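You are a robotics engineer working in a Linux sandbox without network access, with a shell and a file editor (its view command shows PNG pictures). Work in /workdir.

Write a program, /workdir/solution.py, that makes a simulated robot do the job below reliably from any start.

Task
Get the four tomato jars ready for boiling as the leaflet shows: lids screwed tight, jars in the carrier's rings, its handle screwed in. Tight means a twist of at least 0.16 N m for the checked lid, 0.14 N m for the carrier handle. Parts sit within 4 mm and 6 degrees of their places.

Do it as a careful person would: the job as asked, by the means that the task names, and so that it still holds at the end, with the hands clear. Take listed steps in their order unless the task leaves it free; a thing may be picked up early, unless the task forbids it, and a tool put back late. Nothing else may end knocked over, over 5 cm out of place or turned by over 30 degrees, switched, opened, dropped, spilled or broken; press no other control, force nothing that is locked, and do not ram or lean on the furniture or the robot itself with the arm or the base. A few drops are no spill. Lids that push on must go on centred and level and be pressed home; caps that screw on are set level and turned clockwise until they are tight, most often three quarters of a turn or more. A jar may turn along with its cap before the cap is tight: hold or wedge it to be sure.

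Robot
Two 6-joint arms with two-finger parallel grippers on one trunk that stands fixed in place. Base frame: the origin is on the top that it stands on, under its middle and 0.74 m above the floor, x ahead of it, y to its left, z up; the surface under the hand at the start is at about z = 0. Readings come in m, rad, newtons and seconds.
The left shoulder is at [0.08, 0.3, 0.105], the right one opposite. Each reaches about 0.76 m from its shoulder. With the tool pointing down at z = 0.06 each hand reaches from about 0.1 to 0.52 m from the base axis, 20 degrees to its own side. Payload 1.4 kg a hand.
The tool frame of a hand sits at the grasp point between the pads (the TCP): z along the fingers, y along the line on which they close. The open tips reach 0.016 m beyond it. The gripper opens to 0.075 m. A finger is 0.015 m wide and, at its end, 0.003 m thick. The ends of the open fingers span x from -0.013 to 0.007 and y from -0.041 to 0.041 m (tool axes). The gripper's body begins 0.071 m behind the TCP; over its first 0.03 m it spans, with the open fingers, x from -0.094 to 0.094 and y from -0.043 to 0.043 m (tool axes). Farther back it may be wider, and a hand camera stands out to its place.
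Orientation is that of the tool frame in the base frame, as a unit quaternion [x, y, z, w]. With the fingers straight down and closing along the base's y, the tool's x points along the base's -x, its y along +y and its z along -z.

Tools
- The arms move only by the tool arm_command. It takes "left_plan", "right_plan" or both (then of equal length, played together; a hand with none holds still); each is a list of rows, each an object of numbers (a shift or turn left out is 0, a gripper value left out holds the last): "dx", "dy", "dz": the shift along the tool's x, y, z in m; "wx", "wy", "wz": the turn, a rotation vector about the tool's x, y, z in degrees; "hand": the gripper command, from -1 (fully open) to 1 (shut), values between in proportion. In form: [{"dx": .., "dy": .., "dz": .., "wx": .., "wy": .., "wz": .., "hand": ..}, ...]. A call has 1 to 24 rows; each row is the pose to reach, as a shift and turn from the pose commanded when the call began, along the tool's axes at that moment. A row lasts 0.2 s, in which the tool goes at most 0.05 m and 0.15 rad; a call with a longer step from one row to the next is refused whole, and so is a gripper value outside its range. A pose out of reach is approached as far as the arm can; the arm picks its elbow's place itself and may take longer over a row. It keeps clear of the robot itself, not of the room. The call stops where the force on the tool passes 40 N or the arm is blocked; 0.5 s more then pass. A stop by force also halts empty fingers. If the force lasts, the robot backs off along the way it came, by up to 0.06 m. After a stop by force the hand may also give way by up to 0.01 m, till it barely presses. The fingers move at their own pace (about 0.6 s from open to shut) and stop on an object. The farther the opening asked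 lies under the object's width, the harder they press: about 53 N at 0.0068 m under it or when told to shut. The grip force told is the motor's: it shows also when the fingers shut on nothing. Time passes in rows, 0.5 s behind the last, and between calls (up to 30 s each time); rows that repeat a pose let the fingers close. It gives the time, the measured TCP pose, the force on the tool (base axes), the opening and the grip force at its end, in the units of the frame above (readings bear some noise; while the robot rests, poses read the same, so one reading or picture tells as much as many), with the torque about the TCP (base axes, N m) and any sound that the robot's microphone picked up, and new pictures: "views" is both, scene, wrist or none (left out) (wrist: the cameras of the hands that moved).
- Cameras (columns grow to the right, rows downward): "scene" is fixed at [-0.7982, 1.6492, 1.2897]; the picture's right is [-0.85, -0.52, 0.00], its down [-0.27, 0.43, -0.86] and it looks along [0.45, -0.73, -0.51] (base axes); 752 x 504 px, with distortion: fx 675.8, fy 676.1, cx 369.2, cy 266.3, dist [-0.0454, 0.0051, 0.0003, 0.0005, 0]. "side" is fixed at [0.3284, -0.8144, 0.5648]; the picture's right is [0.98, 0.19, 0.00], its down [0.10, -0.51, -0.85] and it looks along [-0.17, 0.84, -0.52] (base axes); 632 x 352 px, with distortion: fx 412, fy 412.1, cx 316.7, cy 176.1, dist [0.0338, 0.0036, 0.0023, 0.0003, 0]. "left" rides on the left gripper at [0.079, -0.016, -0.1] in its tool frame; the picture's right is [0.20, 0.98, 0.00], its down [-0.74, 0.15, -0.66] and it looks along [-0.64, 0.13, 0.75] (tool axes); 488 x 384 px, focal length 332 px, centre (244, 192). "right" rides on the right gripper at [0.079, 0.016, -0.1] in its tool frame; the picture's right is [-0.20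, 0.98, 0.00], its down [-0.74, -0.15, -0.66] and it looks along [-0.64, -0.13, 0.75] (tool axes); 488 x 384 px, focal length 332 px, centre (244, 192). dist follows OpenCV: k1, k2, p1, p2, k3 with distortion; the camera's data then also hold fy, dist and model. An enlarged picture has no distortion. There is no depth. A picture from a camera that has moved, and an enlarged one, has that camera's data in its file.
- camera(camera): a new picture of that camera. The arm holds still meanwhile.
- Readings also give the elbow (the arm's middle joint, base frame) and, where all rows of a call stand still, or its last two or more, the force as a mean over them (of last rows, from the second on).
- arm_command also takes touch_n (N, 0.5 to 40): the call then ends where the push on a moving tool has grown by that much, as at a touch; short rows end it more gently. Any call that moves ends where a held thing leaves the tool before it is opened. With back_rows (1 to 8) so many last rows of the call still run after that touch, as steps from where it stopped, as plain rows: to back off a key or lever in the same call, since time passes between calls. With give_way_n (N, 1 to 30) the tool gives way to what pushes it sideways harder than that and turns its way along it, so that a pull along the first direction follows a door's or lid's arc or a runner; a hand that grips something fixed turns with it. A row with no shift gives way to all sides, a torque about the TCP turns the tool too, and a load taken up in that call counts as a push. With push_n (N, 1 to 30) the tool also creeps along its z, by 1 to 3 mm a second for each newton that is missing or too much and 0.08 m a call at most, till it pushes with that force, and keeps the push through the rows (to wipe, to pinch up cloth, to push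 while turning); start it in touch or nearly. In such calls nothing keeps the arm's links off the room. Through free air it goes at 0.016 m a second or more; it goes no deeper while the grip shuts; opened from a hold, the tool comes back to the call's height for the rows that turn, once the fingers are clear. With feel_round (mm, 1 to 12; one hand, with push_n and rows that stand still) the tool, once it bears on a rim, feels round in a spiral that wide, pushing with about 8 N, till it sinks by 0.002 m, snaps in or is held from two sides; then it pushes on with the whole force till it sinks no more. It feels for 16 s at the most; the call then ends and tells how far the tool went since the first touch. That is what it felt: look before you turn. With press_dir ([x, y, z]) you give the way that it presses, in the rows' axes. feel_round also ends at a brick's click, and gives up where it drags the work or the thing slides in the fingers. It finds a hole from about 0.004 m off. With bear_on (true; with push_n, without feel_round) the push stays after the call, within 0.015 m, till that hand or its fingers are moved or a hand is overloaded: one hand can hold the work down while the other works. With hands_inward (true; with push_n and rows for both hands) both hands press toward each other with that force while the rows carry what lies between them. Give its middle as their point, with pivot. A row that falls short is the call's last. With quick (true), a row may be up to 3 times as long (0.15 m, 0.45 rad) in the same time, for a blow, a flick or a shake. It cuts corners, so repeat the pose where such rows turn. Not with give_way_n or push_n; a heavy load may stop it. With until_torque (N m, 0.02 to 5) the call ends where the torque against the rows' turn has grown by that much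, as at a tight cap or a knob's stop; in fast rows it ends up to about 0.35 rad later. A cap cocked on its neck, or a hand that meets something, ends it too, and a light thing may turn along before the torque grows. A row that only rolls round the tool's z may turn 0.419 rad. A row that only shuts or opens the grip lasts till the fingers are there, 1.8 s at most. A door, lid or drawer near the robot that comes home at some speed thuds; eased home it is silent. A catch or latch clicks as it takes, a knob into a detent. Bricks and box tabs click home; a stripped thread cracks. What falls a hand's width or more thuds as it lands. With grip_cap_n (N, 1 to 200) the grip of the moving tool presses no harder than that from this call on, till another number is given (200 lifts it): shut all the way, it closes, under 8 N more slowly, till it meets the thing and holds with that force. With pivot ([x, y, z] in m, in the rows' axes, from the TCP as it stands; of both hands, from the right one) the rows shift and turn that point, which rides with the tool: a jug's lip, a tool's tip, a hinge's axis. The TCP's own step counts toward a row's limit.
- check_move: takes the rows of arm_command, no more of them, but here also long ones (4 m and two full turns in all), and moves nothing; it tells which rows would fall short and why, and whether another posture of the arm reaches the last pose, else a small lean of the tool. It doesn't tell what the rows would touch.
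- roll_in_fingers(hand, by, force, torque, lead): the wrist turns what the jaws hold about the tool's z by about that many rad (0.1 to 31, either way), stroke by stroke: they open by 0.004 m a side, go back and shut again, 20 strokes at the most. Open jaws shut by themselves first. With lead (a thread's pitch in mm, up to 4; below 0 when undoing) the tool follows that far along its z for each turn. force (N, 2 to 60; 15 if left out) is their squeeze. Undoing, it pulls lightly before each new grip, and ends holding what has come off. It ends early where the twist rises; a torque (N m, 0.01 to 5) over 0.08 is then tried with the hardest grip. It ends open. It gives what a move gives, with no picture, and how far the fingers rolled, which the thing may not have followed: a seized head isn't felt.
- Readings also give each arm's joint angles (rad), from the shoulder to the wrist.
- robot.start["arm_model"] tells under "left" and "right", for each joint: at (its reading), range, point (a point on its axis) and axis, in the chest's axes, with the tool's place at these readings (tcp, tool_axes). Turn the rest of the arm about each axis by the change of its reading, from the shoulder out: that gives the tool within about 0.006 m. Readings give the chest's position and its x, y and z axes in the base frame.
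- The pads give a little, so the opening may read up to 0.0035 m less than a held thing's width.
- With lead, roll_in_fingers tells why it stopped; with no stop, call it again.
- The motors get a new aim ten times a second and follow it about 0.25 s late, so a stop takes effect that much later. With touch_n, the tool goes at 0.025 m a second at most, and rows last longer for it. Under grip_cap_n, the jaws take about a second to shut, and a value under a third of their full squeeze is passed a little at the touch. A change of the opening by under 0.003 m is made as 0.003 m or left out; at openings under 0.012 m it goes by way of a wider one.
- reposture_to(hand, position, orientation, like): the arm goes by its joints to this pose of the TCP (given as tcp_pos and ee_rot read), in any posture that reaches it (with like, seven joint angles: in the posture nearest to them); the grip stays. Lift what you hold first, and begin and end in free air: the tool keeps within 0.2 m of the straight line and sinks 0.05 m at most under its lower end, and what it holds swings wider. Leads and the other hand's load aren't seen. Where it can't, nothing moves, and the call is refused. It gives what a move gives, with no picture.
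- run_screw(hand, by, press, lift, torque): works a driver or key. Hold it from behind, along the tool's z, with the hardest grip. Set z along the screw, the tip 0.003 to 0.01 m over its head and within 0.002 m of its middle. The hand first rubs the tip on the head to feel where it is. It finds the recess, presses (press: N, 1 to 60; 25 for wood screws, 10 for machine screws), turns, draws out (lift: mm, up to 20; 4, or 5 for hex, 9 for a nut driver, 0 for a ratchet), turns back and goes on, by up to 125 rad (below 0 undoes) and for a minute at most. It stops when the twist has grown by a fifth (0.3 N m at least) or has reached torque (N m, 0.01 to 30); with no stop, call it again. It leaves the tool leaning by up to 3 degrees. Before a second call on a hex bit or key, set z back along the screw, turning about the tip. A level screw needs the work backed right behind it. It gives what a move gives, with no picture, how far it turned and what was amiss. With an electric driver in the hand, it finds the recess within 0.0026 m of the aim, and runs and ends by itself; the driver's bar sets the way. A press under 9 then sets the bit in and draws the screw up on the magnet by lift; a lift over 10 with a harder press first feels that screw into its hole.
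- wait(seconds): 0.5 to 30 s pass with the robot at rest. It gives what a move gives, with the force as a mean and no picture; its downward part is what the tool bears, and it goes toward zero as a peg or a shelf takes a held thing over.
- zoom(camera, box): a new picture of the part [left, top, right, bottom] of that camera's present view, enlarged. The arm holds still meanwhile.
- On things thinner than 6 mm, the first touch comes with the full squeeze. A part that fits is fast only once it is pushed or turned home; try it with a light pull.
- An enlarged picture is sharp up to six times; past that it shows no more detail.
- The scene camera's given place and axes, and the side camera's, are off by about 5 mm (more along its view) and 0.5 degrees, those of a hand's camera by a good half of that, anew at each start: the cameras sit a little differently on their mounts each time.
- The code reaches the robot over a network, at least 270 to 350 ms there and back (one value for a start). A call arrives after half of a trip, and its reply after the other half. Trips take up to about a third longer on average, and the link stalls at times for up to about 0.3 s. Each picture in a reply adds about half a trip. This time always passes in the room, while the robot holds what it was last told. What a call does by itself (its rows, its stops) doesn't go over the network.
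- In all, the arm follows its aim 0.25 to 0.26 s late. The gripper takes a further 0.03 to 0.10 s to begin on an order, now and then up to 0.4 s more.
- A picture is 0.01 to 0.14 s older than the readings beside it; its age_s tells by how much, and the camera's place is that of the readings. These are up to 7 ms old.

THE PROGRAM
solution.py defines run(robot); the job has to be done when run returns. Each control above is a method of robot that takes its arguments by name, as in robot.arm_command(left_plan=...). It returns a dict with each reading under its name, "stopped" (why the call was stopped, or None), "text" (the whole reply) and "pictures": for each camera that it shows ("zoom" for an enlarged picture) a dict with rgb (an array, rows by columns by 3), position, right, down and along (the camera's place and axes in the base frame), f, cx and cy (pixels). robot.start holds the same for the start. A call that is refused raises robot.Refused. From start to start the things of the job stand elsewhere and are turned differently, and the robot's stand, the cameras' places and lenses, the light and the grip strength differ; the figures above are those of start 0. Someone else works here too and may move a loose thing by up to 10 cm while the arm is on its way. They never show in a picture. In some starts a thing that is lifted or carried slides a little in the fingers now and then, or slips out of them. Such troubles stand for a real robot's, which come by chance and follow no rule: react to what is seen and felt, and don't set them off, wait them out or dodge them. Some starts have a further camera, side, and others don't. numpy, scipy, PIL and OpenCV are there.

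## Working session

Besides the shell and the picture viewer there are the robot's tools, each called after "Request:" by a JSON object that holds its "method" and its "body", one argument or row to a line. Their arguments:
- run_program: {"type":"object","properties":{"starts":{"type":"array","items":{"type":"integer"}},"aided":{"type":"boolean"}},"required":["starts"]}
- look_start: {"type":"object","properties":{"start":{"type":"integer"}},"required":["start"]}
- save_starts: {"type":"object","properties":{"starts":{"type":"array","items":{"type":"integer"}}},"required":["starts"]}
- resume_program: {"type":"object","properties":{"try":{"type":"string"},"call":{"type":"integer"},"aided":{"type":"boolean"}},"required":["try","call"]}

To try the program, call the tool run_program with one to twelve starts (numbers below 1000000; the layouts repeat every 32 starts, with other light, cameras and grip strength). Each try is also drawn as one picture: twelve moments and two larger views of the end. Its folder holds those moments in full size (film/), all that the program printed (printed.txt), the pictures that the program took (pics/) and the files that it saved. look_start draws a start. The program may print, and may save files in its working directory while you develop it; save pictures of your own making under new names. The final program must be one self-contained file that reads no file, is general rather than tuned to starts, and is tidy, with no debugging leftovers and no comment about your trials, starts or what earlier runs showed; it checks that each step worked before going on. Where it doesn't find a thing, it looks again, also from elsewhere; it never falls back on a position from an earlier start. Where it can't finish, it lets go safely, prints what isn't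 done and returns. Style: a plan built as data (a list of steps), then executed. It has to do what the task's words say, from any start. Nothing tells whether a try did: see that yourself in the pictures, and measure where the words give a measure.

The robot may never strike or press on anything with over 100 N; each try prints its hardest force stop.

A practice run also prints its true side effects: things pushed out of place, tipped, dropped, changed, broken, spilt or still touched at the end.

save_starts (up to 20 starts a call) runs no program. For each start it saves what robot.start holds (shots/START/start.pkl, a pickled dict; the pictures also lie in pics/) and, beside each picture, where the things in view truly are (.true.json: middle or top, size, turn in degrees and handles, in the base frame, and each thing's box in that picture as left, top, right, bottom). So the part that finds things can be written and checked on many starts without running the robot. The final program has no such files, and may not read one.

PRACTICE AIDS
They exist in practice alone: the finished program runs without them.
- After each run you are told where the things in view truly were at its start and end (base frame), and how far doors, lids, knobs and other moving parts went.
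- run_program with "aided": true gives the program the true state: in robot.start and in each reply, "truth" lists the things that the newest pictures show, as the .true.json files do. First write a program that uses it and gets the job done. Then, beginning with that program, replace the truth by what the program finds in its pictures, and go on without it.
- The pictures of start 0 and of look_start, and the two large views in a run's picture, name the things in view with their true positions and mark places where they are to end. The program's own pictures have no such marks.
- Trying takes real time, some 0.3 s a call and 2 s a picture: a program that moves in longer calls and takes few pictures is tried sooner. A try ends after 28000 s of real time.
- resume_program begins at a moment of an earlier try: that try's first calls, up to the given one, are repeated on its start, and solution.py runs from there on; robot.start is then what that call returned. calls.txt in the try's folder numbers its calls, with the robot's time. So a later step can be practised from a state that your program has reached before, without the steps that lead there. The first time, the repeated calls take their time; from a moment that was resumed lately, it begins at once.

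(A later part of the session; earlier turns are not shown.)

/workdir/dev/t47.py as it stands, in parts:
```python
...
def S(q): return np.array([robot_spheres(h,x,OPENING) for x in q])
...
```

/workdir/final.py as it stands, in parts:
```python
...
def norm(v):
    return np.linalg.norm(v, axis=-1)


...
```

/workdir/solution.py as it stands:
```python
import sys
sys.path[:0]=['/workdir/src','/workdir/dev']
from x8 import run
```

```bash
cd /workdir && cat src/i_skill.py
```

```text
from h_plan import *  # DEV
# ---------------------------------------------------------------------------
# Picking up, setting down and screwing
# ---------------------------------------------------------------------------

FAST, SLOW = 0.1, 0.035  # rad a row, along a thread and at its end


def best_hold(cell, arm, thing, places, grip, rise=LIFT):
    """The best of these places for a grip, and the tool's pose there."""
    T, cost = holds(cell, arm, thing, places, grip, rise)
    if np.isinf(cost.min()):
        raise Trouble(f"the {arm.hand} arm has no room for the {thing.kind.name}")
    return places[cost.argmin()], T[cost.argmin()]


def same_hold(T, place, grip):
    """The tool's pose for a grip on a part at this place that is turned most like T."""
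    options = place @ turn(2, rad(np.arange(0, 360, 0.25))) @ grip.T
    return options[norm((options - T)[:, :3, :3].reshape(-1, 9)).argmin()]


def room_above(cell, arm, T, rise):
    """A pose above T for the loaded hand: by rise at least, and above the jars if the arm can."""
    poses = lifted(T, np.arange(rise, max(rise, 0.17 - T[2, 3]) + 0.005, 0.01)[:, None])
    space = Space(arm, cell.shapes(arm), arm.width, arm.held.grip.carrying(arm.held.thing.kind))
    return poses[max(np.cumprod(space.rate(poses, 0.06)[1] > 0.004).sum() - 1, 0)]


def stand_before(cell, arm, grip, T, alone=True):
    if alone:
        cell.park(cell.other(arm))
    with cell.risking(T):
        cell.go(arm, inverse(arm.hand, backed(T, grip.back))[0], grip.opening)


def close_fingers(arm, grip, name):
    arm.set_grip(grip.width - 0.01)
    trace("closed", arm)  # DEV
    if not -0.005 < arm.width - grip.width < 0.002:
        arm.set_grip(grip.opening)
        raise Trouble(f"the fingers did not close on the {name} as they should")


def take_hold(cell, arm, grip, T, name):
    """Move the open hand along its fingers to T, and close it there."""
    with cell.risking(T):
        arm.settle(backed(T, grip.back), 0.002)
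        if not arm.feel_toward(T, 12) or norm((arm.T - T)[:3, 3]) < 0.007:
            arm.settle(T)
        trace("at grip", arm, T)  # DEV
        if norm((arm.T - T)[:3, 3]) > 0.004:
            raise Trouble(f"the fingers met something on their way to the {name}")
        close_fingers(arm, grip, name)


def open_fingers(arm, grip, push=0):
    """Open, and take back a push at the same time."""
    arm.send(raised(arm.aim, 0.0002 * push)[None], grip=1 - 2 * grip.opening / OPENING)
    arm.aim = arm.read


def pick_up(cell, arm, thing, grip):
    """Take a part; tells False, with nothing touched, when a last look does not show it where it was."""
    T = best_hold(cell, arm, thing, thing.T[None], grip)[1]
    stand_before(cell, arm, grip, T)
    view = cell.view(arm, thing.at, thing.kind.half + 0.03)
    if thing.in_sight(view) > 0.5:
        shown = follow_up(thing, thing.views + [view])
        trace("last look", thing, shown)  # DEV
        if not shown and (thing.missed_at is None or norm(thing.at - thing.missed_at) > 0.005):
            thing.missed_at = thing.at
            return False
        T = same_hold(T, thing.T, grip)
    take_hold(cell, arm, grip, T, thing.kind.name)
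    arm.held = Held(thing, grip.as_it_lies(inv(arm.T) @ thing.T))
    if arm.glide(room_above(cell, arm, arm.T, LIFT), 0.015) not in (None, FELL_SHORT):
        raise Trouble(f"the {thing.kind.name} did not come up")
    return True


def look_in_hand(cell, arm, base=None):
    """Measure anew how the held part sits in the fingers, and where the part below it is, as far as they show."""
    thing, grip = arm.held.thing, arm.held.grip
    view = cell.view(arm)
    thing.T = view.tool @ inv(grip.T)
    tilt = 0.12 if thing.kind is LID else 0.01
    shown = thing.kind is not HANDLE and thing.in_sight(view) > 0.4 and follow_up(thing, [view], [0.004, 0.004, tilt, tilt], 0.01)
    if shown:
        arm.held.grip = grip.as_it_lies(inv(view.tool) @ thing.T)
    trace("in hand", thing, shown, untwist(grip.T @ inv(arm.held.grip.T)) * [1e3, 1e3, 1e3, 57, 57, 57])  # DEV
    if base is not None:
        view.hide(thing.spheres())
        if base.in_sight(view) > 0.35:
            shown = follow_up(base, [view], [0.003, 0.0005, 0.002, 0.002])
            trace("base", base, shown)  # DEV


def bring_over(cell, arm, places, rise=LIFT, base=None):
    """Bring the held part high over the best of these places, which go with the base; returns the tool's goal."""
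    thing = arm.held.thing
    for _ in range(3):
        grip, was = arm.held.grip, base and base.at
        place, T = best_hold(cell, arm, thing, places, grip, rise)
        cell.go(arm, inverse(arm.hand, room_above(cell, arm, T, rise))[0])
        look_in_hand(cell, arm, base)
        if base is not None:
            places = place = pose((base.at - was) * [1, 1, 0]) @ place[None]
        if angle(grip.T[2, :3], arm.held.grip.T[2, :3]) < 0.06:
            break
    T = same_hold(T, place.reshape(4, 4), arm.held.grip)
    arm.settle(raised(T, arm.T[2, 3] - T[2, 3]), 0.002, 2)
    return T


def hover(arm, T, height):
    if arm.glide(raised(T, height), 0.012):
        raise Trouble(f"the {arm.held.thing.kind.name} was stopped on its way down")
    arm.settle(raised(T, height), 0.0006, 4)
    trace("hover", arm, raised(T, height))  # DEV


def pressing(arm, force):
    return {"push_n": force, "press_dir": [float(v) for v in -arm.T[2, :3]]}


def let_go(arm):
    thing, grip = arm.held.thing, arm.held.grip
    thing.T, thing.views, arm.held = arm.T @ inv(grip.T), [], None
    open_fingers(arm, grip)
    arm.glide(backed(thing.T @ grip.T, grip.back), 0.015)
    return thing


def put_down(cell, arm, places):
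    """Put the held part on the best of these free places."""
    T = bring_over(cell, arm, places)
    with cell.risking(T):
        hover(arm, T, 0.016)
        met = arm.feel_toward(raised(T, -0.018))
        trace("down", arm, T, met)  # DEV
        if not met or arm.T[2, 3] - T[2, 3] > 0.014:
            raise Trouble(f"the {arm.held.thing.kind.name} did not come to rest where it should")
    let_go(arm)


def put_home(cell, arm, T, rim):
    """Lower the held part into its seat, where the tool is at T; rim is how much higher it stands when it has missed."""
    with cell.risking(T):
        hover(arm, T, rim + 0.007)
        met = arm.feel_toward(raised(T, -0.012))
        trace("down", arm, T, met)  # DEV
        if not met and not arm.feel_toward(raised(T, -0.022)):
            raise Trouble(f"the {arm.held.thing.kind.name} met nothing to rest on")
        if arm.T[2, 3] - T[2, 3] > 0.4 * rim:
            arm.send(np.array([arm.aim] * 3), feel_round=6, **pressing(arm, 8))
            trace("felt", arm, T, arm.reply["text"])  # DEV
        if arm.T[2, 3] - T[2, 3] > 0.7 * rim:
            raise Trouble(f"the {arm.held.thing.kind.name} did not go into its place")


def watch_stud(cell, holder, T):
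    """Bring the free arm to where it sees the stud while the holder goes down to T; returns its view and the stud's top."""
    arm, near = cell.other(holder), apply(cell.carrier, STUD_TOP * Z)
    low = [balls(robot_spheres(holder.hand, inverse(holder.hand, raised(T, by))[0], holder.width)) for by in (0, 0.05, 0.1)]
    tried = np.zeros((0, 1, 3))
    for _ in range(3):
        q = cell.vantage(arm, near, near, (0.27, 0.31, 0.35, 0.4), (0.28, 0.35, 0.43), cell.shapes(arm) + low + holder.held.thing.shapes(),
                         cell.obstacles([holder.held.thing]) + low, lambda ways: 4 * ramp(angle(ways, tried), 0.3, 0.1).sum(0))
        if q is None:
            break
        cell.go(arm, q, OPENING)
        view = cell.view(arm, near + 0.01 * Z, 0.035)
        stud, score = match_edges(view, STUD_END, near, 0.008)
        trace("stud", (stud, stud - near, view.T[:3, 3] - near), round(float(score), 2))  # DEV
        if score > 0.35:
            return view, stud
        tried = np.r_[tried, [[view.T[:3, 3] - near]]]
    raise Trouble("did not get to see the stud")


def set_on_stud(cell, arm, T):
    """Lower the held handle to T under the other arm's eye. Where its socket lands on top of the stud, aim better."""
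    watcher, knob = cell.other(arm), apply(T @ inv(arm.held.grip.T), arm.held.grip.height * Z)
    empty, stud = watch_stud(cell, arm, T)

    def socket_at(*heights):
        """For each height of its end over the stud's top, how far the socket is seen beside the stud, and how clearly."""
        view = cell.view(watcher, apply(cell.carrier, (STUD_TOP + 0.01) * Z), 0.035)
        found = [match_edges(view, SOCKET_END, stud + height * Z, 0.018, empty) for height in heights]
        trace("socket", *[w for socket, score in found for w in ((socket - stud) * 1e3, round(float(score), 2))])  # DEV
        if max(score for _, score in found) < 0.1:
            raise Trouble("lost sight of the handle's socket")
        return [((socket - stud) * [1, 1, 0], score) for socket, score in found]

    def landing():
        """How far beside the stud the socket has landed, and whether it looks sunk onto it."""
        (off, on_top), (sunk_off, sunk) = socket_at(0, THREAD_TOP - STUD_TOP)
        return off, sunk > on_top and norm(sunk_off) < 0.003

    def swung(T, off):
        """The handle can only swing about its knob in the fingers, so that is how it is steered."""
        return pose(knob) @ twist(np.r_[0, 0, 0, np.cross(Z, off) / (knob[2] - THREAD_TOP)]) @ pose(-knob) @ T

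    def sink(height):
        """Press lightly down from this height over T, as far as the handle goes."""
        while True:
            arm.play(raised(T, height - np.array([[0.002], [0.006]])))
            was, height = height, arm.T[2, 3] - T[2, 3]
            trace("rub", 0, np.zeros(2), np.zeros(2), (arm.T - T)[:3, 3] * 1e3, arm.held.thing)  # DEV
            if height > was - 0.0008 or height < -0.01:
                return height

    if arm.feel_toward(raised(T, 0.018), 12, 0.012):
        raise Trouble("the handle met something on its way down")
    hover(arm, T, 0.016)
    T, top, creep = swung(T, socket_at(0.008)[0][0]), 0.008, np.zeros(3)
    for k in range(20):
        arm.play(raised(T, top + np.array([[0.012], [0.01], [0.006], [0.003]])))
        height = sink(top + 0.002)
        off, sunk = landing()
        top = max(height, top)
        if not sunk and norm(off) < 0.003:
            arm.play(pose(0.002 * np.r_[CIRCLE[::8], CIRCLE[::8], [0 * Z]] + (height - 0.005) * Z) @ T)
            was, height = height, sink(height)
            sunk = height < was - 0.002 and landing()[1]
        if sunk and height < top - 0.004:
            return cell.park(watcher)
        arm.play(raised(T, top + np.array([[0.004], [0.01]])))
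        creep += 0.3 * (k > 0) * np.clip(off, -0.003, 0.003)
        T = swung(T, 0.7 * off + creep)
    raise Trouble("the handle did not find its stud")


def fetch(cell, thing, goals, rise=LIFT):
    """Take a part in such a grip that it can be brought to a goal, after putting it down as often as that needs.

    A lying jar whose ends can't be seen is first laid in the open."""
    for _ in range(7):
        arm = first_move(cell, thing, goals, rise)[1] if thing.views else cell.nearer_arm(thing.at)
        if not cell.inspect(arm, thing, 3):
            raise Trouble(f"the {thing.kind.name} is no longer where it was")
        known = thing.kind is not JAR or thing.upright or thing.mouth_seen
        aims = goals if known else free_places(cell, thing, False, 40)
        cost, arm, grip, place = first_move(cell, thing, aims, rise, known)
        trace("plan", thing, round(cost, 2), arm.hand, (GRIPS[thing.kind] + CRAMPED_GRIPS[thing.kind]).index(grip), None if place is None else (place[:3, 3], place[:3, 2]))  # DEV
        if np.isinf(cost):
            break
        if pick_up(cell, arm, thing, grip):
            if place is None and known:
                return arm
            put_down(cell, arm, aims if place is None else place[None])
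    raise Trouble(f"found no way to bring the {thing.kind.name} to its place")


def about(point, angles):
    """Turns about the upright axis through a point."""
    return pose(point) @ turn(2, angles) @ pose(-point)


def stroke(arm, grip, length, pace, push, torque):
    """Press the gripped part down and turn it clockwise; returns how far, and whether the torque ended it."""
    arm.send(np.array([arm.aim] * (3 + push // 7)), **pressing(arm, push))
    start = arm.T
    angles = np.linspace(0, -length, min(int(np.ceil(abs(length) / pace)), 23) + 1)[1:]
    stopped = arm.play(about((start @ inv(grip.T))[:3, 3], angles) @ start, until_torque=torque, **pressing(arm, push))
    turned = start[:3, :3] @ arm.T[:3, :3].T
    trace("stroke", arm, round(float(np.degrees(np.arctan2(turned[1, 0], turned[0, 0])))), stopped and stopped[:60])  # DEV
    return np.arctan2(turned[1, 0], turned[0, 0]), bool(stopped) and "torque" in stopped


def screw(cell, thing, strokes, most, push, torque, helper=None):
    """Screw a part down until two strokes running end on the torque, by `most` rad at most; tells if they did."""
    arm, grip, first, length = strokes
    trace("strokes", arm.hand, round(float(np.degrees(np.arctan2(grip.T[0, 2], -grip.T[2, 2])))), round(float(np.degrees(length))))  # DEV
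    stand_before(cell, arm, grip, first, not helper)
    take_hold(cell, arm, grip, first, thing.kind.name)
    stops = 0
    while True:
        step = SLOW if stops or helper else FAST
        turned, stopped = stroke(arm, grip, min(length, 22 * step, most + 0.1), step, push, torque)
        stops = stopped * (1 + stops * (turned < 0.3))
        thing.turned, most = thing.turned + turned, most - max(turned, 0.2)
        open_fingers(arm, grip, push)
        if helper:
            helper.take_readings(arm.reply)
            if helper.width < 2 * JAR_R - 0.007:
                raise Trouble("the jar slipped out of the fingers that held it still")
        if stops == 2 or most < 0:
            break
        arm.play(about(thing.at, np.linspace(-turned, 0, int(abs(turned) / 0.135) + 2)) @ first)
        arm.settle(first, 0.001)
        close_fingers(arm, grip, thing.kind.name)
    arm.glide(backed(about(thing.at, -turned) @ first, grip.back), 0.015)
    return stops == 2
```

```bash
cd /workdir && cat src/j_main.py; cat dev/build.py dev/devrun.py dev/ed.py
```

```text
from i_skill import *  # DEV
# ---------------------------------------------------------------------------
# The steps of the job
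# ---------------------------------------------------------------------------

SET_HEIGHT = {JAR: PLATE_H + JAR_H / 2, LID: 0.091, HANDLE: 0.084}
TIGHT_HEIGHT = {LID: 0.087, HANDLE: 0.078}
LID_TURN, HANDLE_TURN = rad(280), rad(8 * 360)
LID_TORQUE, HANDLE_TORQUE = 0.3, 0.25  # N m, with a margin for the friction of the joints
STUD = "stud"
TRIES = 7


@contextlib.contextmanager
def reported(aim):
    """Print a trouble that comes up on the way to an aim, and go on."""
    try:
        yield
    except Trouble as trouble:
        print(f"Trying to {aim}: {trouble}.")
        trace("TROUBLE", aim, trouble)  # DEV


def seat_pose(cell, kind, seat):
    """Where a part is when it has just been set in its place."""
    if kind is LID:
        under = cell.seated(JAR, seat).at
    else:
        under = apply(cell.carrier, cell.rings[seat] if kind is JAR else np.zeros(3))
    return pose([*under[:2], SET_HEIGHT[kind]])


def open_seats(cell):
    """The kinds and seats that could take a part now."""
    seats = [(LID if cell.seated(JAR, k) else JAR, k) for k in range(len(RINGS)) if not cell.seated(LID, k)]
    return seats or [(HANDLE, STUD)] * (not cell.seated(HANDLE, STUD))


def map_table(cell):
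    """Find the carrier, calibrate both arms on it, and find all else."""
    for arm in cell.arms:
        arm.errors = ERROR_MEAN.copy()
        if arm.T[2, 3] < 0.15:
            arm.follow([arm.q, arm.q - [0, 0.35, 0, 0, 0, 0]])
    views = cell.survey(0.12 * (cell.surveys > 0))
    sightings = list(filter(None, (sight_carrier(view, [0.3, 0], 0.28) for view in views if view.q[0] > 0)))
    if not sightings:
        raise Trouble("did not find the carrier")
    guess = laid_flat(max(sightings, key=lambda sighting: sighting.holes.sum()).carrier())
    cell.carrier, sightings = calibrate(cell.arms, sightings, guess)
    cell.calibrate_arms(sightings)
    for arm in cell.arms:
        arm.white = white_of([view for view in views if view.arm is arm])
    for view in views:
        view.refresh()
    cell.leaflet = find_leaflet(views)
    if cell.leaflet is None:
        raise Trouble("did not find the leaflet")
    cell.boards, cell.trivets = find_boards(views), find_trivet(views)
    cell.rings = RINGS[np.argsort(-norm(apply(cell.carrier, RINGS) - foot("left")))]
    find_parts(cell, views)


def find_parts(cell, views):
    """Find the loose parts in these pictures; while some are missing, in new ones from other places."""
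    likely = [(kind, seat_pose(cell, kind, seat)) for kind, seat in open_seats(cell)]
    try:
        for shaken in (0.12, 0.2, None):
            if cell.take_stock(views, likely) or shaken is None:
                break
            views = cell.survey(shaken)
    finally:
        cell.mapped = True
    for kind, seat in open_seats(cell):
        for thing in cell.loose(kind):
            if norm(thing.at - seat_pose(cell, kind, seat)[:3, 3]) < 0.012:
                with reported(f"see if the {kind.name} has got to its place"):
                    confirm(cell, cell.nearer_arm(thing.at), thing, seat)


def choose(cell, kind, goal, rise=LIFT):
    """The loose part to take next: of those that are easy to bring, the one nearest to the carrier."""
    things = sorted(cell.loose(kind), key=lambda thing: norm(thing.at - cell.carrier[:3, 3]))
    if not things:
        raise Trouble(f"did not find a loose {kind.name}")
    costs = []
    for thing in things[:len(things) * (len(things) > 1)]:
        costs.append(first_move(cell, thing, goal[None], rise)[0])
        if costs[-1] < (2.5 if norm(thing.at - cell.carrier[:3, 3]) < 0.16 else 1) * RELAY_COST:
            return thing
    return things[np.argmin(costs or [0])]


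def confirm(cell, arm, thing, seat):
    """Look whether a part that was let go sits upright in its place."""
    place = seat_pose(cell, thing.kind, seat)
    thing.T, thing.seat = place, seat
    there = False
    try:
        seen = cell.inspect(arm, thing, 3)
        off = thing.at - place[:3, 3]
        there = (seen and norm(off[:2]) < (0.009 if thing.kind is HANDLE else 0.005) and angle(thing.T[:3, 2], Z) < 0.1
                 and (-0.005 < off[2] < 0.008 if thing.kind is JAR else -0.009 < off[2] < 0.004))
        trace("confirm", thing, seen, there, off * 1e3)  # DEV
    finally:
        thing.seat = seat if there else None
    if not there:
        raise Trouble(f"the {thing.kind.name} does not sit in its place")
    thing.T = pose([*thing.at[:2], place[2, 3]])


def measure(cell, arm, thing):
    """Measure anew where a seated part is, with the jar under a lid; returns the height that it was seen at."""
    stack = [(other, other.at[2]) for other in cell.things if other.seat == thing.seat]
    if not cell.inspect(arm, thing, 4):
        thing.seat = None
        raise Trouble(f"the {thing.kind.name} is no longer where it was")
    trace("again", thing)  # DEV
    x, y, height = thing.at
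    for other, z in stack:
        other.T = pose([x, y, z])
    return height


def measure_load(cell, arm):
    """Measure all four jars anew, and place the carrier by them."""
    tops = [cell.seated(LID, k) or cell.seated(JAR, k) for k in range(len(RINGS))]
    for top in tops:
        measure(cell, arm, top)
    places = np.array([top.at for top in tops]) * [1, 1, 0]
    cell.carrier = pose(places.mean(0), rot(2, np.arctan2(np.cross(cell.rings, places)[:, 2].sum(), (cell.rings * places).sum())))


def look_again(cell, arm, thing):
    """Measure a seated part anew, and the whole load if it has shifted."""
    was = thing.at
    height = measure(cell, arm, thing)
    if norm((thing.at - was)[:2]) > 0.0045 and thing.kind is not HANDLE:
        measure_load(cell, arm)
    return height


def follow_carrier(cell):
    """Look where the carrier stands now, until a picture shows it where it is expected."""
    seen = np.zeros((0, 1, 3))
    for _ in range(5):
        mark = Thing(LID, pose(apply(cell.carrier, cell.empty_rings().mean(0) + PLATE_H * Z)))
        view = cell.look_at(cell.nearer_arm(mark.at), mark, lambda ways: 4 * ramp(angle(ways, seen), 0.3, 0.1).sum(0), (0.05, 0.15, 0.3), True)
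        seen = np.r_[seen, [[view.T[:3, 3] - mark.at]]]
        was, (carrier, holes) = cell.carrier, cell.carrier_in(view)
        trace("ring", untwist(inv(was) @ carrier)[[0, 1, 5]] * [1e3, 1e3, 57], round(holes, 1))  # DEV
        if holes > 4:
            cell.move_carrier(carrier)
            if norm((carrier - was)[:3, 3]) < 0.008:
                return
    raise Trouble("the carrier is no longer where it was")


def seat_jar(cell, seat):
    follow_carrier(cell)
    place = seat_pose(cell, JAR, seat)
    arm = fetch(cell, choose(cell, JAR, place), place[None])
    T = bring_over(cell, arm, place[None])
    carrier, holes = cell.carrier_in(cell.view(arm))
    trace("under", untwist(inv(cell.carrier) @ carrier)[[0, 1, 5]] * [1e3, 1e3, 57], round(holes, 1))  # DEV
    if holes < -2 or holes > 4 and norm((carrier - cell.carrier)[:3, 3]) > 0.006:
        follow_carrier(cell)
        T = bring_over(cell, arm, seat_pose(cell, JAR, seat)[None])
    put_home(cell, arm, T, RING_TOP - PLATE_H)
    confirm(cell, arm, let_go(arm), seat)


def set_lid(cell, seat):
    jar = cell.seated(JAR, seat)
    lid = choose(cell, LID, seat_pose(cell, LID, seat))
    look_again(cell, cell.nearer_arm(lid.at), jar)
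    places = seat_pose(cell, LID, seat)[None]
    arm = fetch(cell, lid, places)
    put_home(cell, arm, bring_over(cell, arm, places, base=jar), 0.006)
    confirm(cell, arm, let_go(arm), seat)


def run_lid_down(cell, seat):
    """Pressed down, the jar stays still until the lid is nearly tight."""
    lid = cell.seated(LID, seat)
    lid.T = pose([*lid.at[:2], TIGHT_HEIGHT[LID]])
    arm = plan_strokes(cell, lid, LID_TURNS)[0]
    look_again(cell, arm, lid)
    screw(cell, lid, plan_strokes(cell, lid, LID_TURNS), LID_TURN - lid.turned, 20, 0.16)
    lid.down = True


def tighten_lid(cell, seat):
    """One hand holds the jar while the other turns the lid."""
    lid, jar = cell.seated(LID, seat), cell.seated(JAR, seat)
    look_again(cell, cell.nearer_arm(lid.at), lid)
    (helper, pinch, T), strokes = plan_held_strokes(cell, lid, jar)
    stand_before(cell, helper, pinch, T)
    take_hold(cell, helper, pinch, T, "jar")
    trace("pinched", jar, np.array([-unit(helper.T[:3, 2] * [1, 1, 0]) @ (helper.T - T)[:3, 3]]) * 1e3)  # DEV
    with cell.risking(T):
        tight = screw(cell, lid, strokes, 2 * np.pi, 8, LID_TORQUE, helper)
    cell.park(cell.other(helper))
    open_fingers(helper, pinch)
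    helper.glide(backed(T, pinch.back), 0.015)
    check_tight(cell, cell.other(helper), lid, tight)


def check_tight(cell, arm, thing, tight):
    """A part is tight if the torque ended its turning, and it is seen to be down on its seat."""
    if not tight:
        raise Trouble(f"the {thing.kind.name} turns on and on")
    if look_again(cell, arm, thing) > TIGHT_HEIGHT[thing.kind] + 0.003:
        raise Trouble(f"the {thing.kind.name} is not seen to be screwed home")
    thing.tight = True


def set_handle(cell, seat):
    rise = 0.095
    handle = choose(cell, HANDLE, seat_pose(cell, HANDLE, seat), rise)
    measure_load(cell, cell.nearer_arm(handle.at))
    places = seat_pose(cell, HANDLE, seat)[None]
    arm = fetch(cell, handle, places, rise)
    set_on_stud(cell, arm, bring_over(cell, arm, places, rise))
    confirm(cell, arm, let_go(arm), seat)


def tighten_handle(cell, seat):
    handle = cell.seated(HANDLE, seat)
    handle.T = pose([*handle.at[:2], (SET_HEIGHT[HANDLE] + TIGHT_HEIGHT[HANDLE]) / 2])
    arm = plan_strokes(cell, handle, KNOB_TURNS)[0]
    look_again(cell, arm, handle)
    check_tight(cell, arm, handle, screw(cell, handle, plan_strokes(cell, handle, KNOB_TURNS), HANDLE_TURN, 5, HANDLE_TORQUE))


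def unload(cell, arm):
    """Put what a hand holds on a free place; failing that, on whatever is under it."""
    thing = arm.held.thing
    for _ in range(3):
        with reported(f"put the {thing.kind.name} down"):
            if arm.held:
                arm.glide(room_above(cell, arm, arm.T, LIFT), 0.015)
                put_down(cell, arm, np.concatenate([free_places(cell, thing, upright, 150) for upright in (True, False)
                                                    if thing.kind is not (HANDLE if upright else LID)]))
    if arm.held:
        arm.feel_toward(raised(arm.T, -arm.T[2, 3]))
        let_go(arm)


def clear_hands(cell):
    """Put down what is held, and draw both arms back."""
    for arm in cell.arms:
        with reported(f"clear the {arm.hand} hand"):
            if arm.held:
                unload(cell, arm)
            elif arm.T[2, 3] < 0.16:
                arm.set_grip(max(arm.width, min(arm.width + 0.016, OPENING)))
                ways = np.array([backed(arm.T, 0.05), backed(arm.T, 0.025), raised(arm.T, 0.03), arm.T])
                arm.glide(ways[np.argmax(arm.reach(ways)[1] > 0.01)], 0.015)
    for arm in cell.arms:
        with reported(f"draw the {arm.hand} arm back"):
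            cell.park(arm)


def recover(cell):
    """After a trouble, empty the hands and look over the whole table again."""
    clear_hands(cell)
    if cell.rings is None:
        return
    cell.mapped = False
    views = cell.survey()
    if len(cell.empty_rings()):
        carrier, hits, misses = max((track_carrier(view, cell.carrier, cell.empty_rings()) for view in views), key=lambda found: found[1])
        carrier = carrier if hits > 5 else None
    else:
        carrier = find_full_carrier(views, cell.carrier)
    trace("carrier", None if carrier is None else untwist(inv(cell.carrier) @ carrier)[[0, 1, 5]] * [1e3, 1e3, 57])  # DEV
    if carrier is not None and norm((carrier - cell.carrier)[:3, 3]) > 0.012:
        cell.move_carrier(carrier)
    find_parts(cell, views)


class Step:
    def __init__(self, name, act, done, *args):
        self.name, self.act, self.done, self.args = name, act, done, args
        self.tries = 0


def make_plan():
    def is_(kind, state):
        return lambda cell, seat: bool(getattr(cell.seated(kind, seat), state, False))
    plan = [Step("find the carrier and the parts", map_table, lambda cell: cell.rings is not None)]
    plan += [Step(f"stand jar {k + 1} in its ring", seat_jar, is_(JAR, "upright"), k) for k in range(4)]
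    for k in range(4):
        plan += [Step(f"set lid {k + 1} on its jar", set_lid, is_(LID, "upright"), k),
                 Step(f"screw lid {k + 1} down", run_lid_down, is_(LID, "down"), k),
                 Step(f"tighten lid {k + 1}", tighten_lid, is_(LID, "tight"), k)]
    return plan + [Step("set the handle on its stud", set_handle, is_(HANDLE, "upright"), STUD),
                   Step("screw the handle tight", tighten_handle, is_(HANDLE, "tight"), STUD)]


def carry_out(cell, plan):
    """Do the first step that is not done, again and again; returns the steps that remain."""
    while True:
        remaining = [step for step in plan if not step.done(cell, *step.args)]
        if not remaining or remaining[0].tries == TRIES:
            return remaining
        step = remaining[0]
        step.tries += 1
        trace("STEP", step.name)  # DEV
        with reported(step.name):
            step.act(cell, *step.args)
            continue
        with reported("find the parts again"):
            recover(cell)


def run(robot):
    cell = Cell(robot)
    remaining = carry_out(cell, make_plan())
    clear_hands(cell)
    print("Not done: " + "; ".join(step.name for step in remaining) if remaining else "All done.")
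import glob,sys,re
parts=[]
for f in sorted(glob.glob('/workdir/src/[a-j]_*.py')):
    parts.append(''.join(l for l in open(f) if not l.rstrip().endswith('# DEV')).strip('\n'))
s='\n\n\n'.join(parts)+'\n'
assert 'trace(' not in s
compile(s,'solution.py','exec')
open('/workdir/final.py','w').write(s)
if sys.argv[1]=='final': open('/workdir/solution.py','w').write(s)
else: open('/workdir/solution.py','w').write(f"import sys\nsys.path[:0]=['/workdir/src','/workdir/dev']\nfrom {sys.argv[1]} import run\n")
print(len(s.split('\n')),'lines')
"""Development only: runs the job with logs, and can go on from a saved step."""
import os,sys,pickle,time,traceback,glob,io
import g_cell,h_plan,i_skill,j_main
from j_main import *
from rec import *
np.set_printoptions(precision=1,suppress=True,linewidth=250)
G={}
NAMES={'JAR':JAR,'LID':LID,'HANDLE':HANDLE}
class P(pickle.Pickler):
    def persistent_id(s,o):
        if isinstance(o,Rec): return 'robot'
        if isinstance(o,Kind): return o.name.upper()
        if isinstance(o,Sighting): return 'none'
class U(pickle.Unpickler):
    def persistent_load(s,k): return G.get('robot') if k=='robot' else NAMES.get(k)
def true_of(t):
    r=G['robot'];c=[x for x in (r.truth or []) if x['name'].split()[-1]==t.kind.name]
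    if not c: return ''
    x=min(c,key=lambda x:norm(t.at-x['centre']));return f" err{(t.at-x['centre'])*1e3} tt{x['tilt']} ty{x['yaw']:.0f}"
def fmt(w,prev):
    if isinstance(w,Thing): return f"{w.kind.name}{(w.at*1e3).round().astype(int)} t{np.degrees(angle(w.T[:3,2],Z)):.0f} h{np.degrees(np.arctan2(w.T[1,2],w.T[0,2])):.0f}"+true_of(w)
    if isinstance(w,Arm): return f"{w.hand[0]}{w.T[:3,3]*1e3} F{w.force} M{w.torque[2]:.2f} w{w.width*1e3:.1f} g{w.grip_force:.0f}"
    if isinstance(w,np.ndarray) and w.shape==(4,4) and isinstance(prev,Arm): return f"off{(prev.T-w)[:3,3]*1e3} {np.degrees(norm(untwist(inv(w)@prev.T)[3:])):.1f}deg"
    if isinstance(w,str) and '\n' in w: return ' | '.join(l for l in w.split('\n') if not l.startswith(('left_','right_','time_s','chest','truth','right joints','left joints')))[:400]
    if isinstance(w,tuple): return ' '.join(str(np.round(np.asarray(x)*1e3).astype(int)) for x in w)
    return str(w)
def trace(*words):
    r=G['robot'];n=G['base']+len(r.log)-1
    note(f"{r.t:6.1f} c{n} v{len(G['views'])}",*[fmt(w,p) for w,p in zip(words,(None,)+words)])
    if words[0] in('STEP','MARK'):
        with open(f'state_{r.t:.1f}.pkl','wb') as f: P(f).dump((G['cell'],n))
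        save()
def save():
    G['robot'].save();pickle.dump(G['views'],open('views.pkl','wb'))
for m in (g_cell,h_plan,i_skill,j_main): m.trace=trace
_view=Cell.view
def view(s,arm,*a):
    v=_view(s,arm,*a);G['views'].append(dict(hand=arm.hand,q=v.q,f=v.f,centre=v.centre,width=v.width,load=v.load,T=v.T,tool=v.tool,white=arm.white,n=len(G['robot'].log)-1,truth=G['robot'].truth,free=cv2.imencode('.png',v.free)[1],jpg=cv2.imencode('.jpg',v.rgb,[1,97,cv2.IMWRITE_JPEG_SAMPLING_FACTOR,cv2.IMWRITE_JPEG_SAMPLING_FACTOR_444])[1]));return v
Cell.view=view
def begin(robot):
    r=G['robot']=Rec(robot);G['views']=[];G['base']=0
    if robot.start.get('time_s',1)==0: cell=Cell(r)
    else:
        no=os.getcwd().split('start')[-1];f=sorted(glob.glob(f"/workdir/runs/*_start{no}/state_{robot.start['time_s']:.1f}.pkl"))[-1]
        cell,G['base']=U(open(f,'rb')).load()
    G['cell']=cell;return cell
def runner(job):
    def run(robot):
        cell=begin(robot)
        try: job(cell)
        except Exception: print(traceback.format_exc()[-600:]);note(traceback.format_exc())
        save();print('t %.0f cpu %.0f'%(G['robot'].t,time.process_time()))
    return run
@runner
def run(cell):
    remaining=carry_out(cell,make_plan());trace('MARK');clear_hands(cell)
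    print("Not done from: "+remaining[0].name if remaining else "All done.")
def sub(f,a,b):
    f='/workdir/src/'+f+'.py';s=open(f).read();assert s.count(a)==1,(f,a,s.count(a));open(f,'w').write(s.replace(a,b))
def cut(f,a,b,new):
    f='/workdir/src/'+f+'.py';s=open(f).read();i=s.index(a);j=s.index(b,i) if b else len(s);open(f,'w').write(s[:i]+new+s[j:])
```

```bash
cd /workdir/dev && cat t47.py; echo ------; cat x8.py; echo -----; cat fs.py; echo ----; cat lg.py tt.py ll.py ev.py rec.py; ls
```

```text
from dv import *
import re,collections
O=pickle.load(open('/workdir/runs/030_start1/probe.pkl','rb'));h='left'
free,edge,early=[],[],[];C=collections.Counter()
for o in O:
    m=re.search(r'\(row (\d+): ([^;]*); short by ([\d.]+) m and ([\d.]+) rad',o['text'])
    k=int(m[1])-1 if m else len(o['qs']);C[o['side'],m and m[2][-14:],k<9]+=1
    if not m and 'every' not in o['text']: continue
    free+=list(o['qs'][7:k])
    if m and 'body' in m[2]:
        a,b=o['qs'][k-1:k+1]
        if k>=9: edge.append(b+(a-b)*min(float(m[3])/.011,1))
        else: early.append(b+(a-b)*min(float(m[3])/norm((forward(h,a)-forward(h,b))[:3,3]),1))
free,edge,early=map(np.array,(free,edge,early))
def S(q): return np.array([robot_spheres(h,x,OPENING) for x in q])
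if __name__=='__main__':
    print(C);F=S(free);E=S(np.r_[edge,early])
    idx=np.r_[0:3,13:F.shape[1]]
    ims=[]
    for lo,hi in((-.02,.03),(.03,.07),(.07,.1),(.1,.13),(.13,.16),(.16,.2)):
        im=np.full((400,400,3),255,np.uint8)
        P=F[:,idx].reshape(-1,4);P=P[(P[:,2]>lo)&(P[:,2]<hi)]
        for x,y,z,r in P: cv2.circle(im,(int(200+(x-.06)*1e3),int(200-(abs(y)-.3)*1e3)),int(r*1e3*.8),(170,220,170),-1)
        for e in E:
            e=e[idx];d=np.hypot(e[:,0]-.06,abs(e[:,1])-.3)-e[:,3]+np.maximum(e[:,2]-.12,0);x,y,z,r=e[d.argmin()]
            if lo<z<hi: cv2.circle(im,(int(200+(x-.06)*1e3),int(200-(abs(y)-.3)*1e3)),2,(0,0,255) if y>0 else (255,0,0),-1)
        cv2.circle(im,(200,200),100,(0,0,0),1);cv2.circle(im,(200,200),50,(0,0,0),1);ims.append(im)
    mont(ims,3,'/workdir/v/a.png',400,['<30','<70','<100','<130','<160','<200'])
------
from x7 import *
@runner
def run(cell):
    r=G['robot'];out=[];rng=cell.rng
    for arm in cell.arms: arm.follow([arm.q,arm.q-[0,.35,0,0,0,0]])
    for arm in cell.arms: cell.park(arm)
    def rand(n,c,s,lean): return pose(c+rng.uniform(-1,1,(n,3))*s)@turn(2,rng.uniform(0,6.3,n))@turn(1,np.pi-rng.uniform(-lean,lean,n))@turn(0,rng.normal(0,.1,n))
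    arm=cell.arms[0];h='left';q0=inverse(h,arm.aim)[0];sp=sp_(arm,MAST,OPENING)
    for c,n in((foot('left'),900),(foot('right')+[.05,.1,0],300)):
        T=rand(100000,c*[1,1,0],[.2,.22,0],.8);z=np.linspace(.17,0.005,16);qs,sl=inverse(h,pose(z[:,None]*Z)@T[:,None]);k=0
        for q,s in zip(qs,sl):
            if s[-1]<.05 or k>=n: continue
            q=q[np.cumprod(s[::-1]>.05)[::-1]>0]
            if len(q)<6 or sp.clearance(q).min()<0: continue
            d=cylinder(pose(foot('left' if c[1]>0 else 'right')),0,-.1,0)(apply(forward(h,q[-1]),sp.tool[:,:3])).min()
            if d>.14: continue
            k+=1;q=np.vstack([np.linspace(q0,q[0],9)[1:],q]);out.append(dict(qs=q,text=check(r,arm,q),side=c[1]>0))
    pickle.dump(out,open('probe.pkl','wb'))
-----
# all fall-shorts and force stops
import pickle,sys,glob,re,collections,numpy as np
np.set_printoptions(precision=0,suppress=True,linewidth=250)
for d in sorted(glob.glob(f'/workdir/runs/{sys.argv[1]}_start*')):
    L=pickle.load(open(d+'/log.pkl','rb'));C=collections.defaultdict(list)
    for e in L:
        t=e.get('text','')
        if 'out of reach' in t: C[re.findall(r'\(row \d+: ([^;)]*)',t)[0][-40:] if '(row' in t else t[:50]].append(e['n'])
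        s=e.get('stopped')
        if s and not any(k in e['args'] for k in('touch_n','until_torque')): C[re.sub(r'[-\d.]+','',s)[28:80]].append(e['n'])
    print(d.split('start')[-1],{k:(len(v),v[:4]) for k,v in C.items()})
----
import pickle,sys,numpy as np
np.set_printoptions(precision=1,suppress=True,linewidth=250)
L=pickle.load(open(f"/workdir/runs/{sys.argv[1].replace('_','_start')}/log.pkl",'rb'))
for e in eval('L[%s]'%sys.argv[2]):
    a=e['args'];h='left' if 'left_plan' in a else 'right'
    if e['name']!='arm_command': print(e['n'],e['name']);continue
    if 'refused' in e: print(e['n'],e['refused']);continue
    t=' | '.join(l for l in e['text'].split('\n') if not l.startswith(('left_','right_','time_s','chest','truth','right joints','left joints')))[:260]
    r=a[h+'_plan'];print(e['n'],h[0],len(r),np.array([r[-1][k]*m for k,m in zip(('dx','dy','dz','wx','wy','wz'),(1e3,)*3+(1,)*3)]),r[0].get('hand',''),[k for k in a if 'plan' not in k and k!='press_dir'],np.array(e[h+'_tcp_pos'])*1e3,e[h+'_force'],e[h+'_torque'][2],e[h+'_width'],t)
# true place of the thing of a kind nearest to the moving tool, per call
import pickle,sys,numpy as np
np.set_printoptions(precision=1,suppress=True,linewidth=250)
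L=pickle.load(open(f"/workdir/runs/{sys.argv[1].replace('_','_start')}/log.pkl",'rb'))
for e in eval('L[%s]'%sys.argv[2]):
    a=e['args'];h='left' if 'left_plan' in a else 'right'
    if e['name']!='arm_command' or 'refused' in e: continue
    p=np.array(e[h+'_tcp_pos']);o=[]
    for k in sys.argv[3:]:
        c=[x for x in e.get('truth') or [] if x['name'].endswith(k)]
        if c: x=min(c,key=lambda x:np.linalg.norm(p-x['centre']));o.append(f"{k}{(np.array(x['centre'])*1e3).round().astype(int)}t{x['tilt']}y{x['yaw']:.0f}")
    print(e['n'],h[0],len(a[h+'_plan']),*[k[:5] for k in a if 'plan' not in k and k!='press_dir'],p*1e3,'F',*np.round(e[h+'_force']).astype(int),'w%.1f'%(e[h+'_width']*1e3),*o,(e['stopped'] or '')[:30])
# lid landings: true offset lid-jar at hover, first touch, end
import pickle,sys,glob,numpy as np
np.set_printoptions(precision=0,suppress=True,linewidth=250)
for d in sorted(glob.glob(f'/workdir/runs/{sys.argv[1]}_start*')):
    L=pickle.load(open(d+'/log.pkl','rb'));N=[l for l in open(d+'/notes.txt') if len(l.split())>3 and l.split()[1][0]=='c'];b=int(N[0].split()[1][1:]) if 'STEP' in N[0] else 0;on=False
    for l in N:
        w=l.split();n=int(w[1][1:])-b
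        if w[3]=='plan': on=w[4].startswith('lid') and w[-1]=='None';g=w[-3][0]+w[-2];base='-'
        if not on: continue
        if w[3]=='base': base=w[-1][0]
        if w[3]=='hover': n0=n;felt=''
        if w[3] in('down','felt'): n1=n;felt=w[3]
        if w[3]=='confirm':
            on=False;o=[]
            for e in (L[n0],L[n0+1],L[n1]):
                h='left' if 'left_plan' in e['args'] else 'right';p=np.array(e[h+'_tcp_pos'])
                a,j=[min([x for x in e['truth'] if x['name'].endswith(k)],key=lambda x:np.linalg.norm(p-x['centre'])) for k in('lid','jar')]
                o.append('%2.0f,%2.0f z%.0f t%d'%(*(np.array(a['centre'])-j['centre'])[:2]*1e3,a['centre'][2]*1e3,a['tilt']))
            print(d.split('start')[-1],g,base,' | '.join(o),felt,'OK' if 'True True' in l else 'BAD')
"""true relative turn of each lid on its jar, and the handle's history"""
import pickle,sys,glob,numpy as np
def ev(run,hist=False):
    L=pickle.load(open(run+'/log.pkl','rb'));S={};H=[];last=None
    for e in L:
        T=e.get('truth')
        if not T or not e['pictures']: continue
        J=[x for x in T if x['name']=='tomato jar' and x['tilt']<5]
        C=[x for x in T if x['name']=='jar carrier']
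        for x in T:
            if x['name']=='checked lid' and 0.08<x['centre'][2]<0.095:
                for j in J:
                    if np.hypot(*(np.array(j['centre'])-x['centre'])[:2])<0.005:
                        k=[k for k in S if np.hypot(*(np.array(k)-j['centre'][:2]))<0.02] or [tuple(j['centre'][:2])]
                        S.setdefault(k[0],[]).append((x['centre'][2],x['yaw']-j['yaw'],x['tilt']))
            if x['name']=='carrier handle' and x['tilt']<40:
                h=(x['centre'],x['yaw'],x['tilt'],C and C[0]['centre'][:2],C and C[0]['yaw'])
                if h[:3]!=last: H.append((e['n'],)+h)
                last=h[:3]
    out=[]
    for k,v in S.items():
        v=[a for a in v if a[0]<0.0915]
        out.append(f"z{v[0][0]*1e3:.0f}>{v[-1][0]*1e3:.0f}:{(v[0][1]-v[-1][1])%360:.0f}"+(f"t{v[-1][2]}" if v[-1][2] else ''))
    print(run.split('/')[-1],' '.join(out))
    if hist:
        for h in H: print('  ',h)
if __name__=='__main__':
    for r in sorted(glob.glob(f'/workdir/runs/{sys.argv[1]}*')): ev(r,len(sys.argv)>2)
"""Development only: a robot wrapper that logs every call."""
import pickle,time,sys,builtins
class Rec:
    def __init__(s,robot):
        s._r=robot;s.start=robot.start;s.Refused=robot.Refused;s.log=[];s.tag='';s.truth=robot.start.get('truth');s.t=0
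        s._add('start',{},robot.start,0)
    def _add(s,name,k,r,wall):
        e={a:b for a,b in r.items() if a!='pictures'}
        e['pictures']={c:{a:b for a,b in p.items() if a!='rgb'} for c,p in r.get('pictures',{}).items()}
        e.update(name=name,args=k,wall=wall,tag=s.tag,n=len(s.log));s.log.append(e)
        if r.get('truth'): s.truth=r['truth']
        s.t=r.get('time_s',s.t)
    def __getattr__(s,name):
        def f(**k):
            t=time.time()
            try: r=getattr(s._r,name)(**k)
            except s.Refused as e:
                s._add(name,k,{'refused':str(e)},0);raise
            s._add(name,k,r,time.time()-t);return r
        return f
    def save(s): pickle.dump(s.log,open('log.pkl','wb'))
_f=None
def note(*a):
    global _f
    if _f is None: _f=open('notes.txt','w',buffering=1)
    print(*a,file=_f)
004_start22.pkl
004_start24.pkl
007_start2.sight
007_start29.sight
007_start3.sight
007_start7.sight
__pycache__
arm0.py
build.py
cam0.py
collect.py
collect2.py
data.py
devrun.py
dv.py
e1.py
e2.py
e3.py
e4.py
ed.py
ev.py
ev2.py
exp.py
fs.py
ht.py
ht2.py
jt.py
kin.py
kin0.py
lg.py
ll.py
mv.py
p1.py
p2.py
p3.py
p4.py
p5.py
p6.py
rec.py
rubplot.py
state_0.pkl
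state_15.pkl
state_16.pkl
state_20.pkl
state_22.pkl
state_24.pkl
state_27.pkl
state_29.pkl
state_6.pkl
state_8.pkl
sv.py
sv2.py
t1.py
t10.py
t11.py
t12.py
t13.py
t14.py
t15.py
t16.py
t17.py
t18.py
t19.py
t2.py
t20.py
t21.py
t22.py
t23.py
t24.py
t25.py
t26.py
t27.py
t28.py
t29.py
t3.py
t30.py
t31.py
t32.py
t33.py
t34.py
t35.py
t36.py
t37.py
t38.py
t39.py
t39n.py
t4.py
t40.py
t41.py
t42.py
t43.py
t44.py
t45.py
t46.py
t47.py
t5.py
t6.py
t7.py
t8.py
t9.py
tt.py
vv.py
x1.py
x2.py
x3.py
x4.py
x5.py
x6.py
x7.py
x8.py
```

```bash
cd /workdir/dev && python3 ev.py 026 h; python3 fs.py 026 | head -80
```

```text
026_start16 z91>87:270 z91>87:270 z91>87:270 z91>87:270
   (695, [0.389, 0.137, 0.179], -165.0, 5, [0.384, 0.136], -4.0)
   (703, [0.392, 0.137, 0.102], -165.0, 6, [0.384, 0.136], -4.0)
   (709, [0.385, 0.139, 0.091], -165.0, 2, [0.384, 0.136], -4.0)
   (715, [0.386, 0.139, 0.091], -165.0, 1, [0.384, 0.136], -4.0)
   (725, [0.386, 0.136, 0.084], -166.0, 0, [0.386, 0.136], -3.0)
   (863, [0.387, 0.135, 0.078], -164.0, 0, [0.387, 0.135], -3.0)
026_start19 z91>87:270
026_start2 
026_start22 z91>87:284 z91>87:270 z91>87:270
026_start29 z91>87:270 z91>87:262 z91>87:270 z91>87:285
   (1273, [0.238, 0.093, 0.176], -79.0, 0, [0.24, 0.095], -87.0)
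   (1276, [0.237, 0.096, 0.177], -79.0, 1, [0.24, 0.095], -87.0)
   (1282, [0.238, 0.095, 0.102], -79.0, 2, [0.24, 0.095], -87.0)
   (1287, [0.238, 0.096, 0.091], -79.0, 1, [0.24, 0.095], -87.0)
   (1293, [0.239, 0.095, 0.084], -79.0, 0, [0.239, 0.095], -87.0)
   (1430, [0.238, 0.091, 0.078], -81.0, 0, [0.238, 0.091], -89.0)
026_start3 z91>87:270 z91>87:284 z91>87:269
026_start5 z91>87:284 z91>87:269 z91>87:270 z91>87:270
   (643, [0.349, 0.119, 0.178], 61.0, 1, [0.35, 0.116], -69.0)
   (646, [0.353, 0.118, 0.178], 61.0, 1, [0.35, 0.116], -69.0)
   (653, [0.354, 0.117, 0.102], 61.0, 1, [0.35, 0.116], -69.0)
   (665, [0.351, 0.117, 0.084], 60.0, 0, [0.351, 0.117], -69.0)
   (804, [0.352, 0.116, 0.078], 60.0, 0, [0.352, 0.116], -69.0)
026_start6 z91>87:270 z91>87:284 z91>87:270 z91>87:270
   (969, [0.298, 0.011, 0.178], -146.0, 1, [0.295, 0.015], 179.0)
   (973, [0.299, 0.017, 0.179], -146.0, 1, [0.295, 0.015], 179.0)
   (980, [0.299, 0.015, 0.101], -146.0, 1, [0.295, 0.015], 179.0)
   (985, [0.299, 0.015, 0.091], -146.0, 1, [0.295, 0.015], 179.0)
   (996, [0.297, 0.016, 0.084], -146.0, 0, [0.297, 0.016], 178.0)
   (1151, [0.297, 0.014, 0.078], -147.0, 0, [0.297, 0.014], 178.0)
026_start7 
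026_start8 z91>87:271 z91>87:267 z91>87:270 z91>87:285
   (722, [0.324, 0.133, 0.177], -37.0, 0, [0.327, 0.133], -86.0)
   (725, [0.323, 0.136, 0.177], -37.0, 1, [0.327, 0.133], -86.0)
   (732, [0.324, 0.135, 0.1], -37.0, 2, [0.327, 0.133], -86.0)
   (738, [0.327, 0.134, 0.084], -38.0, 0, [0.327, 0.134], -85.0)
   (885, [0.327, 0.134, 0.078], -37.0, 0, [0.327, 0.134], -85.0)
16 {}
19 {}
2 {}
22 {'the arm would meet the other arm': (7, [399, 400, 401, 402])}
29 {"the arm would meet the robot's body": (1, [151]), 'the arm would meet the other arm': (6, [775, 776, 777, 778])}
3 {"the arm would meet the robot's body": (8, [341, 342, 343, 344])}
5 {}
6 {"the arm would meet the robot's body": (1, [126])}
7 {}
8 {}
```

```bash
cd /workdir/dev && cat x7.py | head -30; cat > t48.py <<'E'
from t47 import *
F=S(free);E=S(edge);EE=S(early);print(len(F),len(E),len(EE))
idx=np.r_[0:3,13:F.shape[1]];F,E,EE=F[:,idx],E[:,idx],EE[:,idx]
nf=2*len(FINGER)
grp=np.r_[[0]*3,np.tile(np.where(FINGER[:,1]>-.02,1,2),2),[3]*12,[4]*3,[5],[6]*4]
def clear(S,x,full=False):
    p=np.stack([S[...,0]-.06,np.abs(np.abs(S[...,1])-.3),S[...,2]],-1)
    d1=norm(np.stack([p[...,0],np.maximum(p[...,1]-x[0],0),p[...,2]-x[1]],-1))-x[2]
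    d2=norm(np.stack([p[...,0],p[...,1],p[...,2]-x[3]],-1))-x[4]
    d=np.minimum(d1,d2)-S[...,3]-np.r_[x[5],0,x[6:]][grp]
    return (d.min(1),grp[d.argmin(1)],(d1<d2)[np.arange(len(d)),d.argmin(1)]) if full else d.min(1)
def res(x): return np.r_[clear(E,x),np.minimum(clear(F,x),0)*.5,x[5:]*.3]*1e3
for x0 in ([.06,.01,.06,.05,.07],[.04,.02,.08,.05,.05]):
    r=least_squares(res,np.r_[x0,np.zeros(6)],loss='soft_l1',f_scale=3,x_scale=.01);print(r.x*1e3,r.cost)
    c,g,k=clear(E,r.x,True);print('edge',np.percentile(c*1e3,[0,2,10,50,90,98,100]),np.bincount(g),k.mean());print('free',np.percentile(clear(F,r.x)*1e3,[0,.2,1,5]));print('early',np.percentile(clear(EE,r.x)*1e3,[0,10,50,90,100]))
E
python3 t48.py
```

```text
from devrun import *
def check(r,arm,qs):
    steps=untwist(inv(arm.aim)@forward(arm.hand,qs))*np.r_[np.ones(3),np.full(3,np.degrees(1))]
    rows=[dict(zip(("dx","dy","dz","wx","wy","wz"),map(float,s))) for s in steps]
    try: return r.check_move(**{arm.hand+'_plan':rows})['text']
    except r.Refused as e: return 'REFUSED '+str(e)
class Sp(Space):
    def clearance(s,q):
        q=np.atleast_2d(q);a,ar=arm_spheres(s.hand,q);c=np.concatenate([apply(forward(s.hand,q),s.tool[:,:3]),a],1);r=np.r_[s.tool[:,3],ar]
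        return np.minimum(np.minimum.reduce([(f(c)-r).min(-1) for f in s.shapes]),s.own.clearance(q)*3)
def sp_(arm,shapes,w):
    s=Sp(arm,shapes,w);s.own=Space(arm,[level(-1)]);return s
def balls(S):
    def d(p):
        f=p.reshape(-1,3);return (np.sqrt(np.maximum((f**2).sum(1)[:,None]+(S[:,:3]**2).sum(1)-2*f@S[:,:3].T,0))-S[:,3]).min(1).reshape(p.shape[:-1])
    return d
def probe(cell,arm,shapes,targets,n,out,tag):
    r=G['robot'];rng=cell.rng;q0=inverse(arm.hand,arm.aim)[0];o=cell.other(arm);qo=inverse(o.hand,o.aim)[0]
    sp=sp_(arm,shapes,arm.width);q,sl=inverse(arm.hand,targets);q=q[sl>.1];q=q[Space(arm,[level(-.03)]).clearance(q)>.025][:2500]
    c=sp.clearance(q);bad=q[(c<-.005)&(c>-.03)][:2*n];good=q[c>.06];allsp=sp_(arm,MAST+[level(-.08),balls(robot_spheres(o.hand,qo,o.width))],arm.width)
    for b in bad[:len(good)]:
        g=good[(np.abs(good-b)@[.4,.4,.35,.25,.2,.15]).argmin()];way=next((w for w in ([q0,g],[q0,g-[0,.4,0,0,0,0],g]) if min(allsp.clearance(np.linspace(a,c,20)).min() for a,c in zip(w,w[1:]))>.05),None)
        if not way or len(way)>4: continue
        pre=np.vstack([np.linspace(a,c,9//(len(way)-1)+1)[1:] for a,c in zip(way,way[1:])]);qs=np.vstack([pre,np.linspace(g,b,25-len(pre))[1:]])
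        out.append(dict(tag=tag,hand=arm.hand,qs=qs,qo=qo,qor=inverse(o.hand,o.read)[0],w=arm.width,wo=o.width,text=check(r,arm,qs)))
    pickle.dump(out,open('probe.pkl','wb'))
@runner
def run(cell):
    rng=cell.rng=np.random.default_rng(int(os.getcwd().split('start')[-1]));out=[]
    for arm in cell.arms: arm.follow([arm.q,arm.q-[0,.35,0,0,0,0]])
10580 236 37
[ 70.38  20.09  49.86 100.29  64.49   0.     4.25  -4.51  -0.    -5.3   -2.5 ] 1633.570262513494
edge [-16.46 -10.41  -4.9    1.3    5.13   6.82   7.41] [  0 102 116   0   0   0  18] 0.8432203389830508
free [-16.46  -7.95  -2.24   5.18]
early [ -2.41   2.72  48.5  111.09 132.35]
[ 70.37  20.09  49.87 100.3   64.49   0.     4.24  -4.51   0.    -5.29  -2.51] 1633.5720885757462
edge [-16.46 -10.41  -4.9    1.3    5.13   6.82   7.4 ] [  0 102 116   0   0   0  18] 0.8432203389830508
free [-16.46  -7.95  -2.24   5.18]
early [ -2.42   2.72  48.49 111.09 132.34]
```

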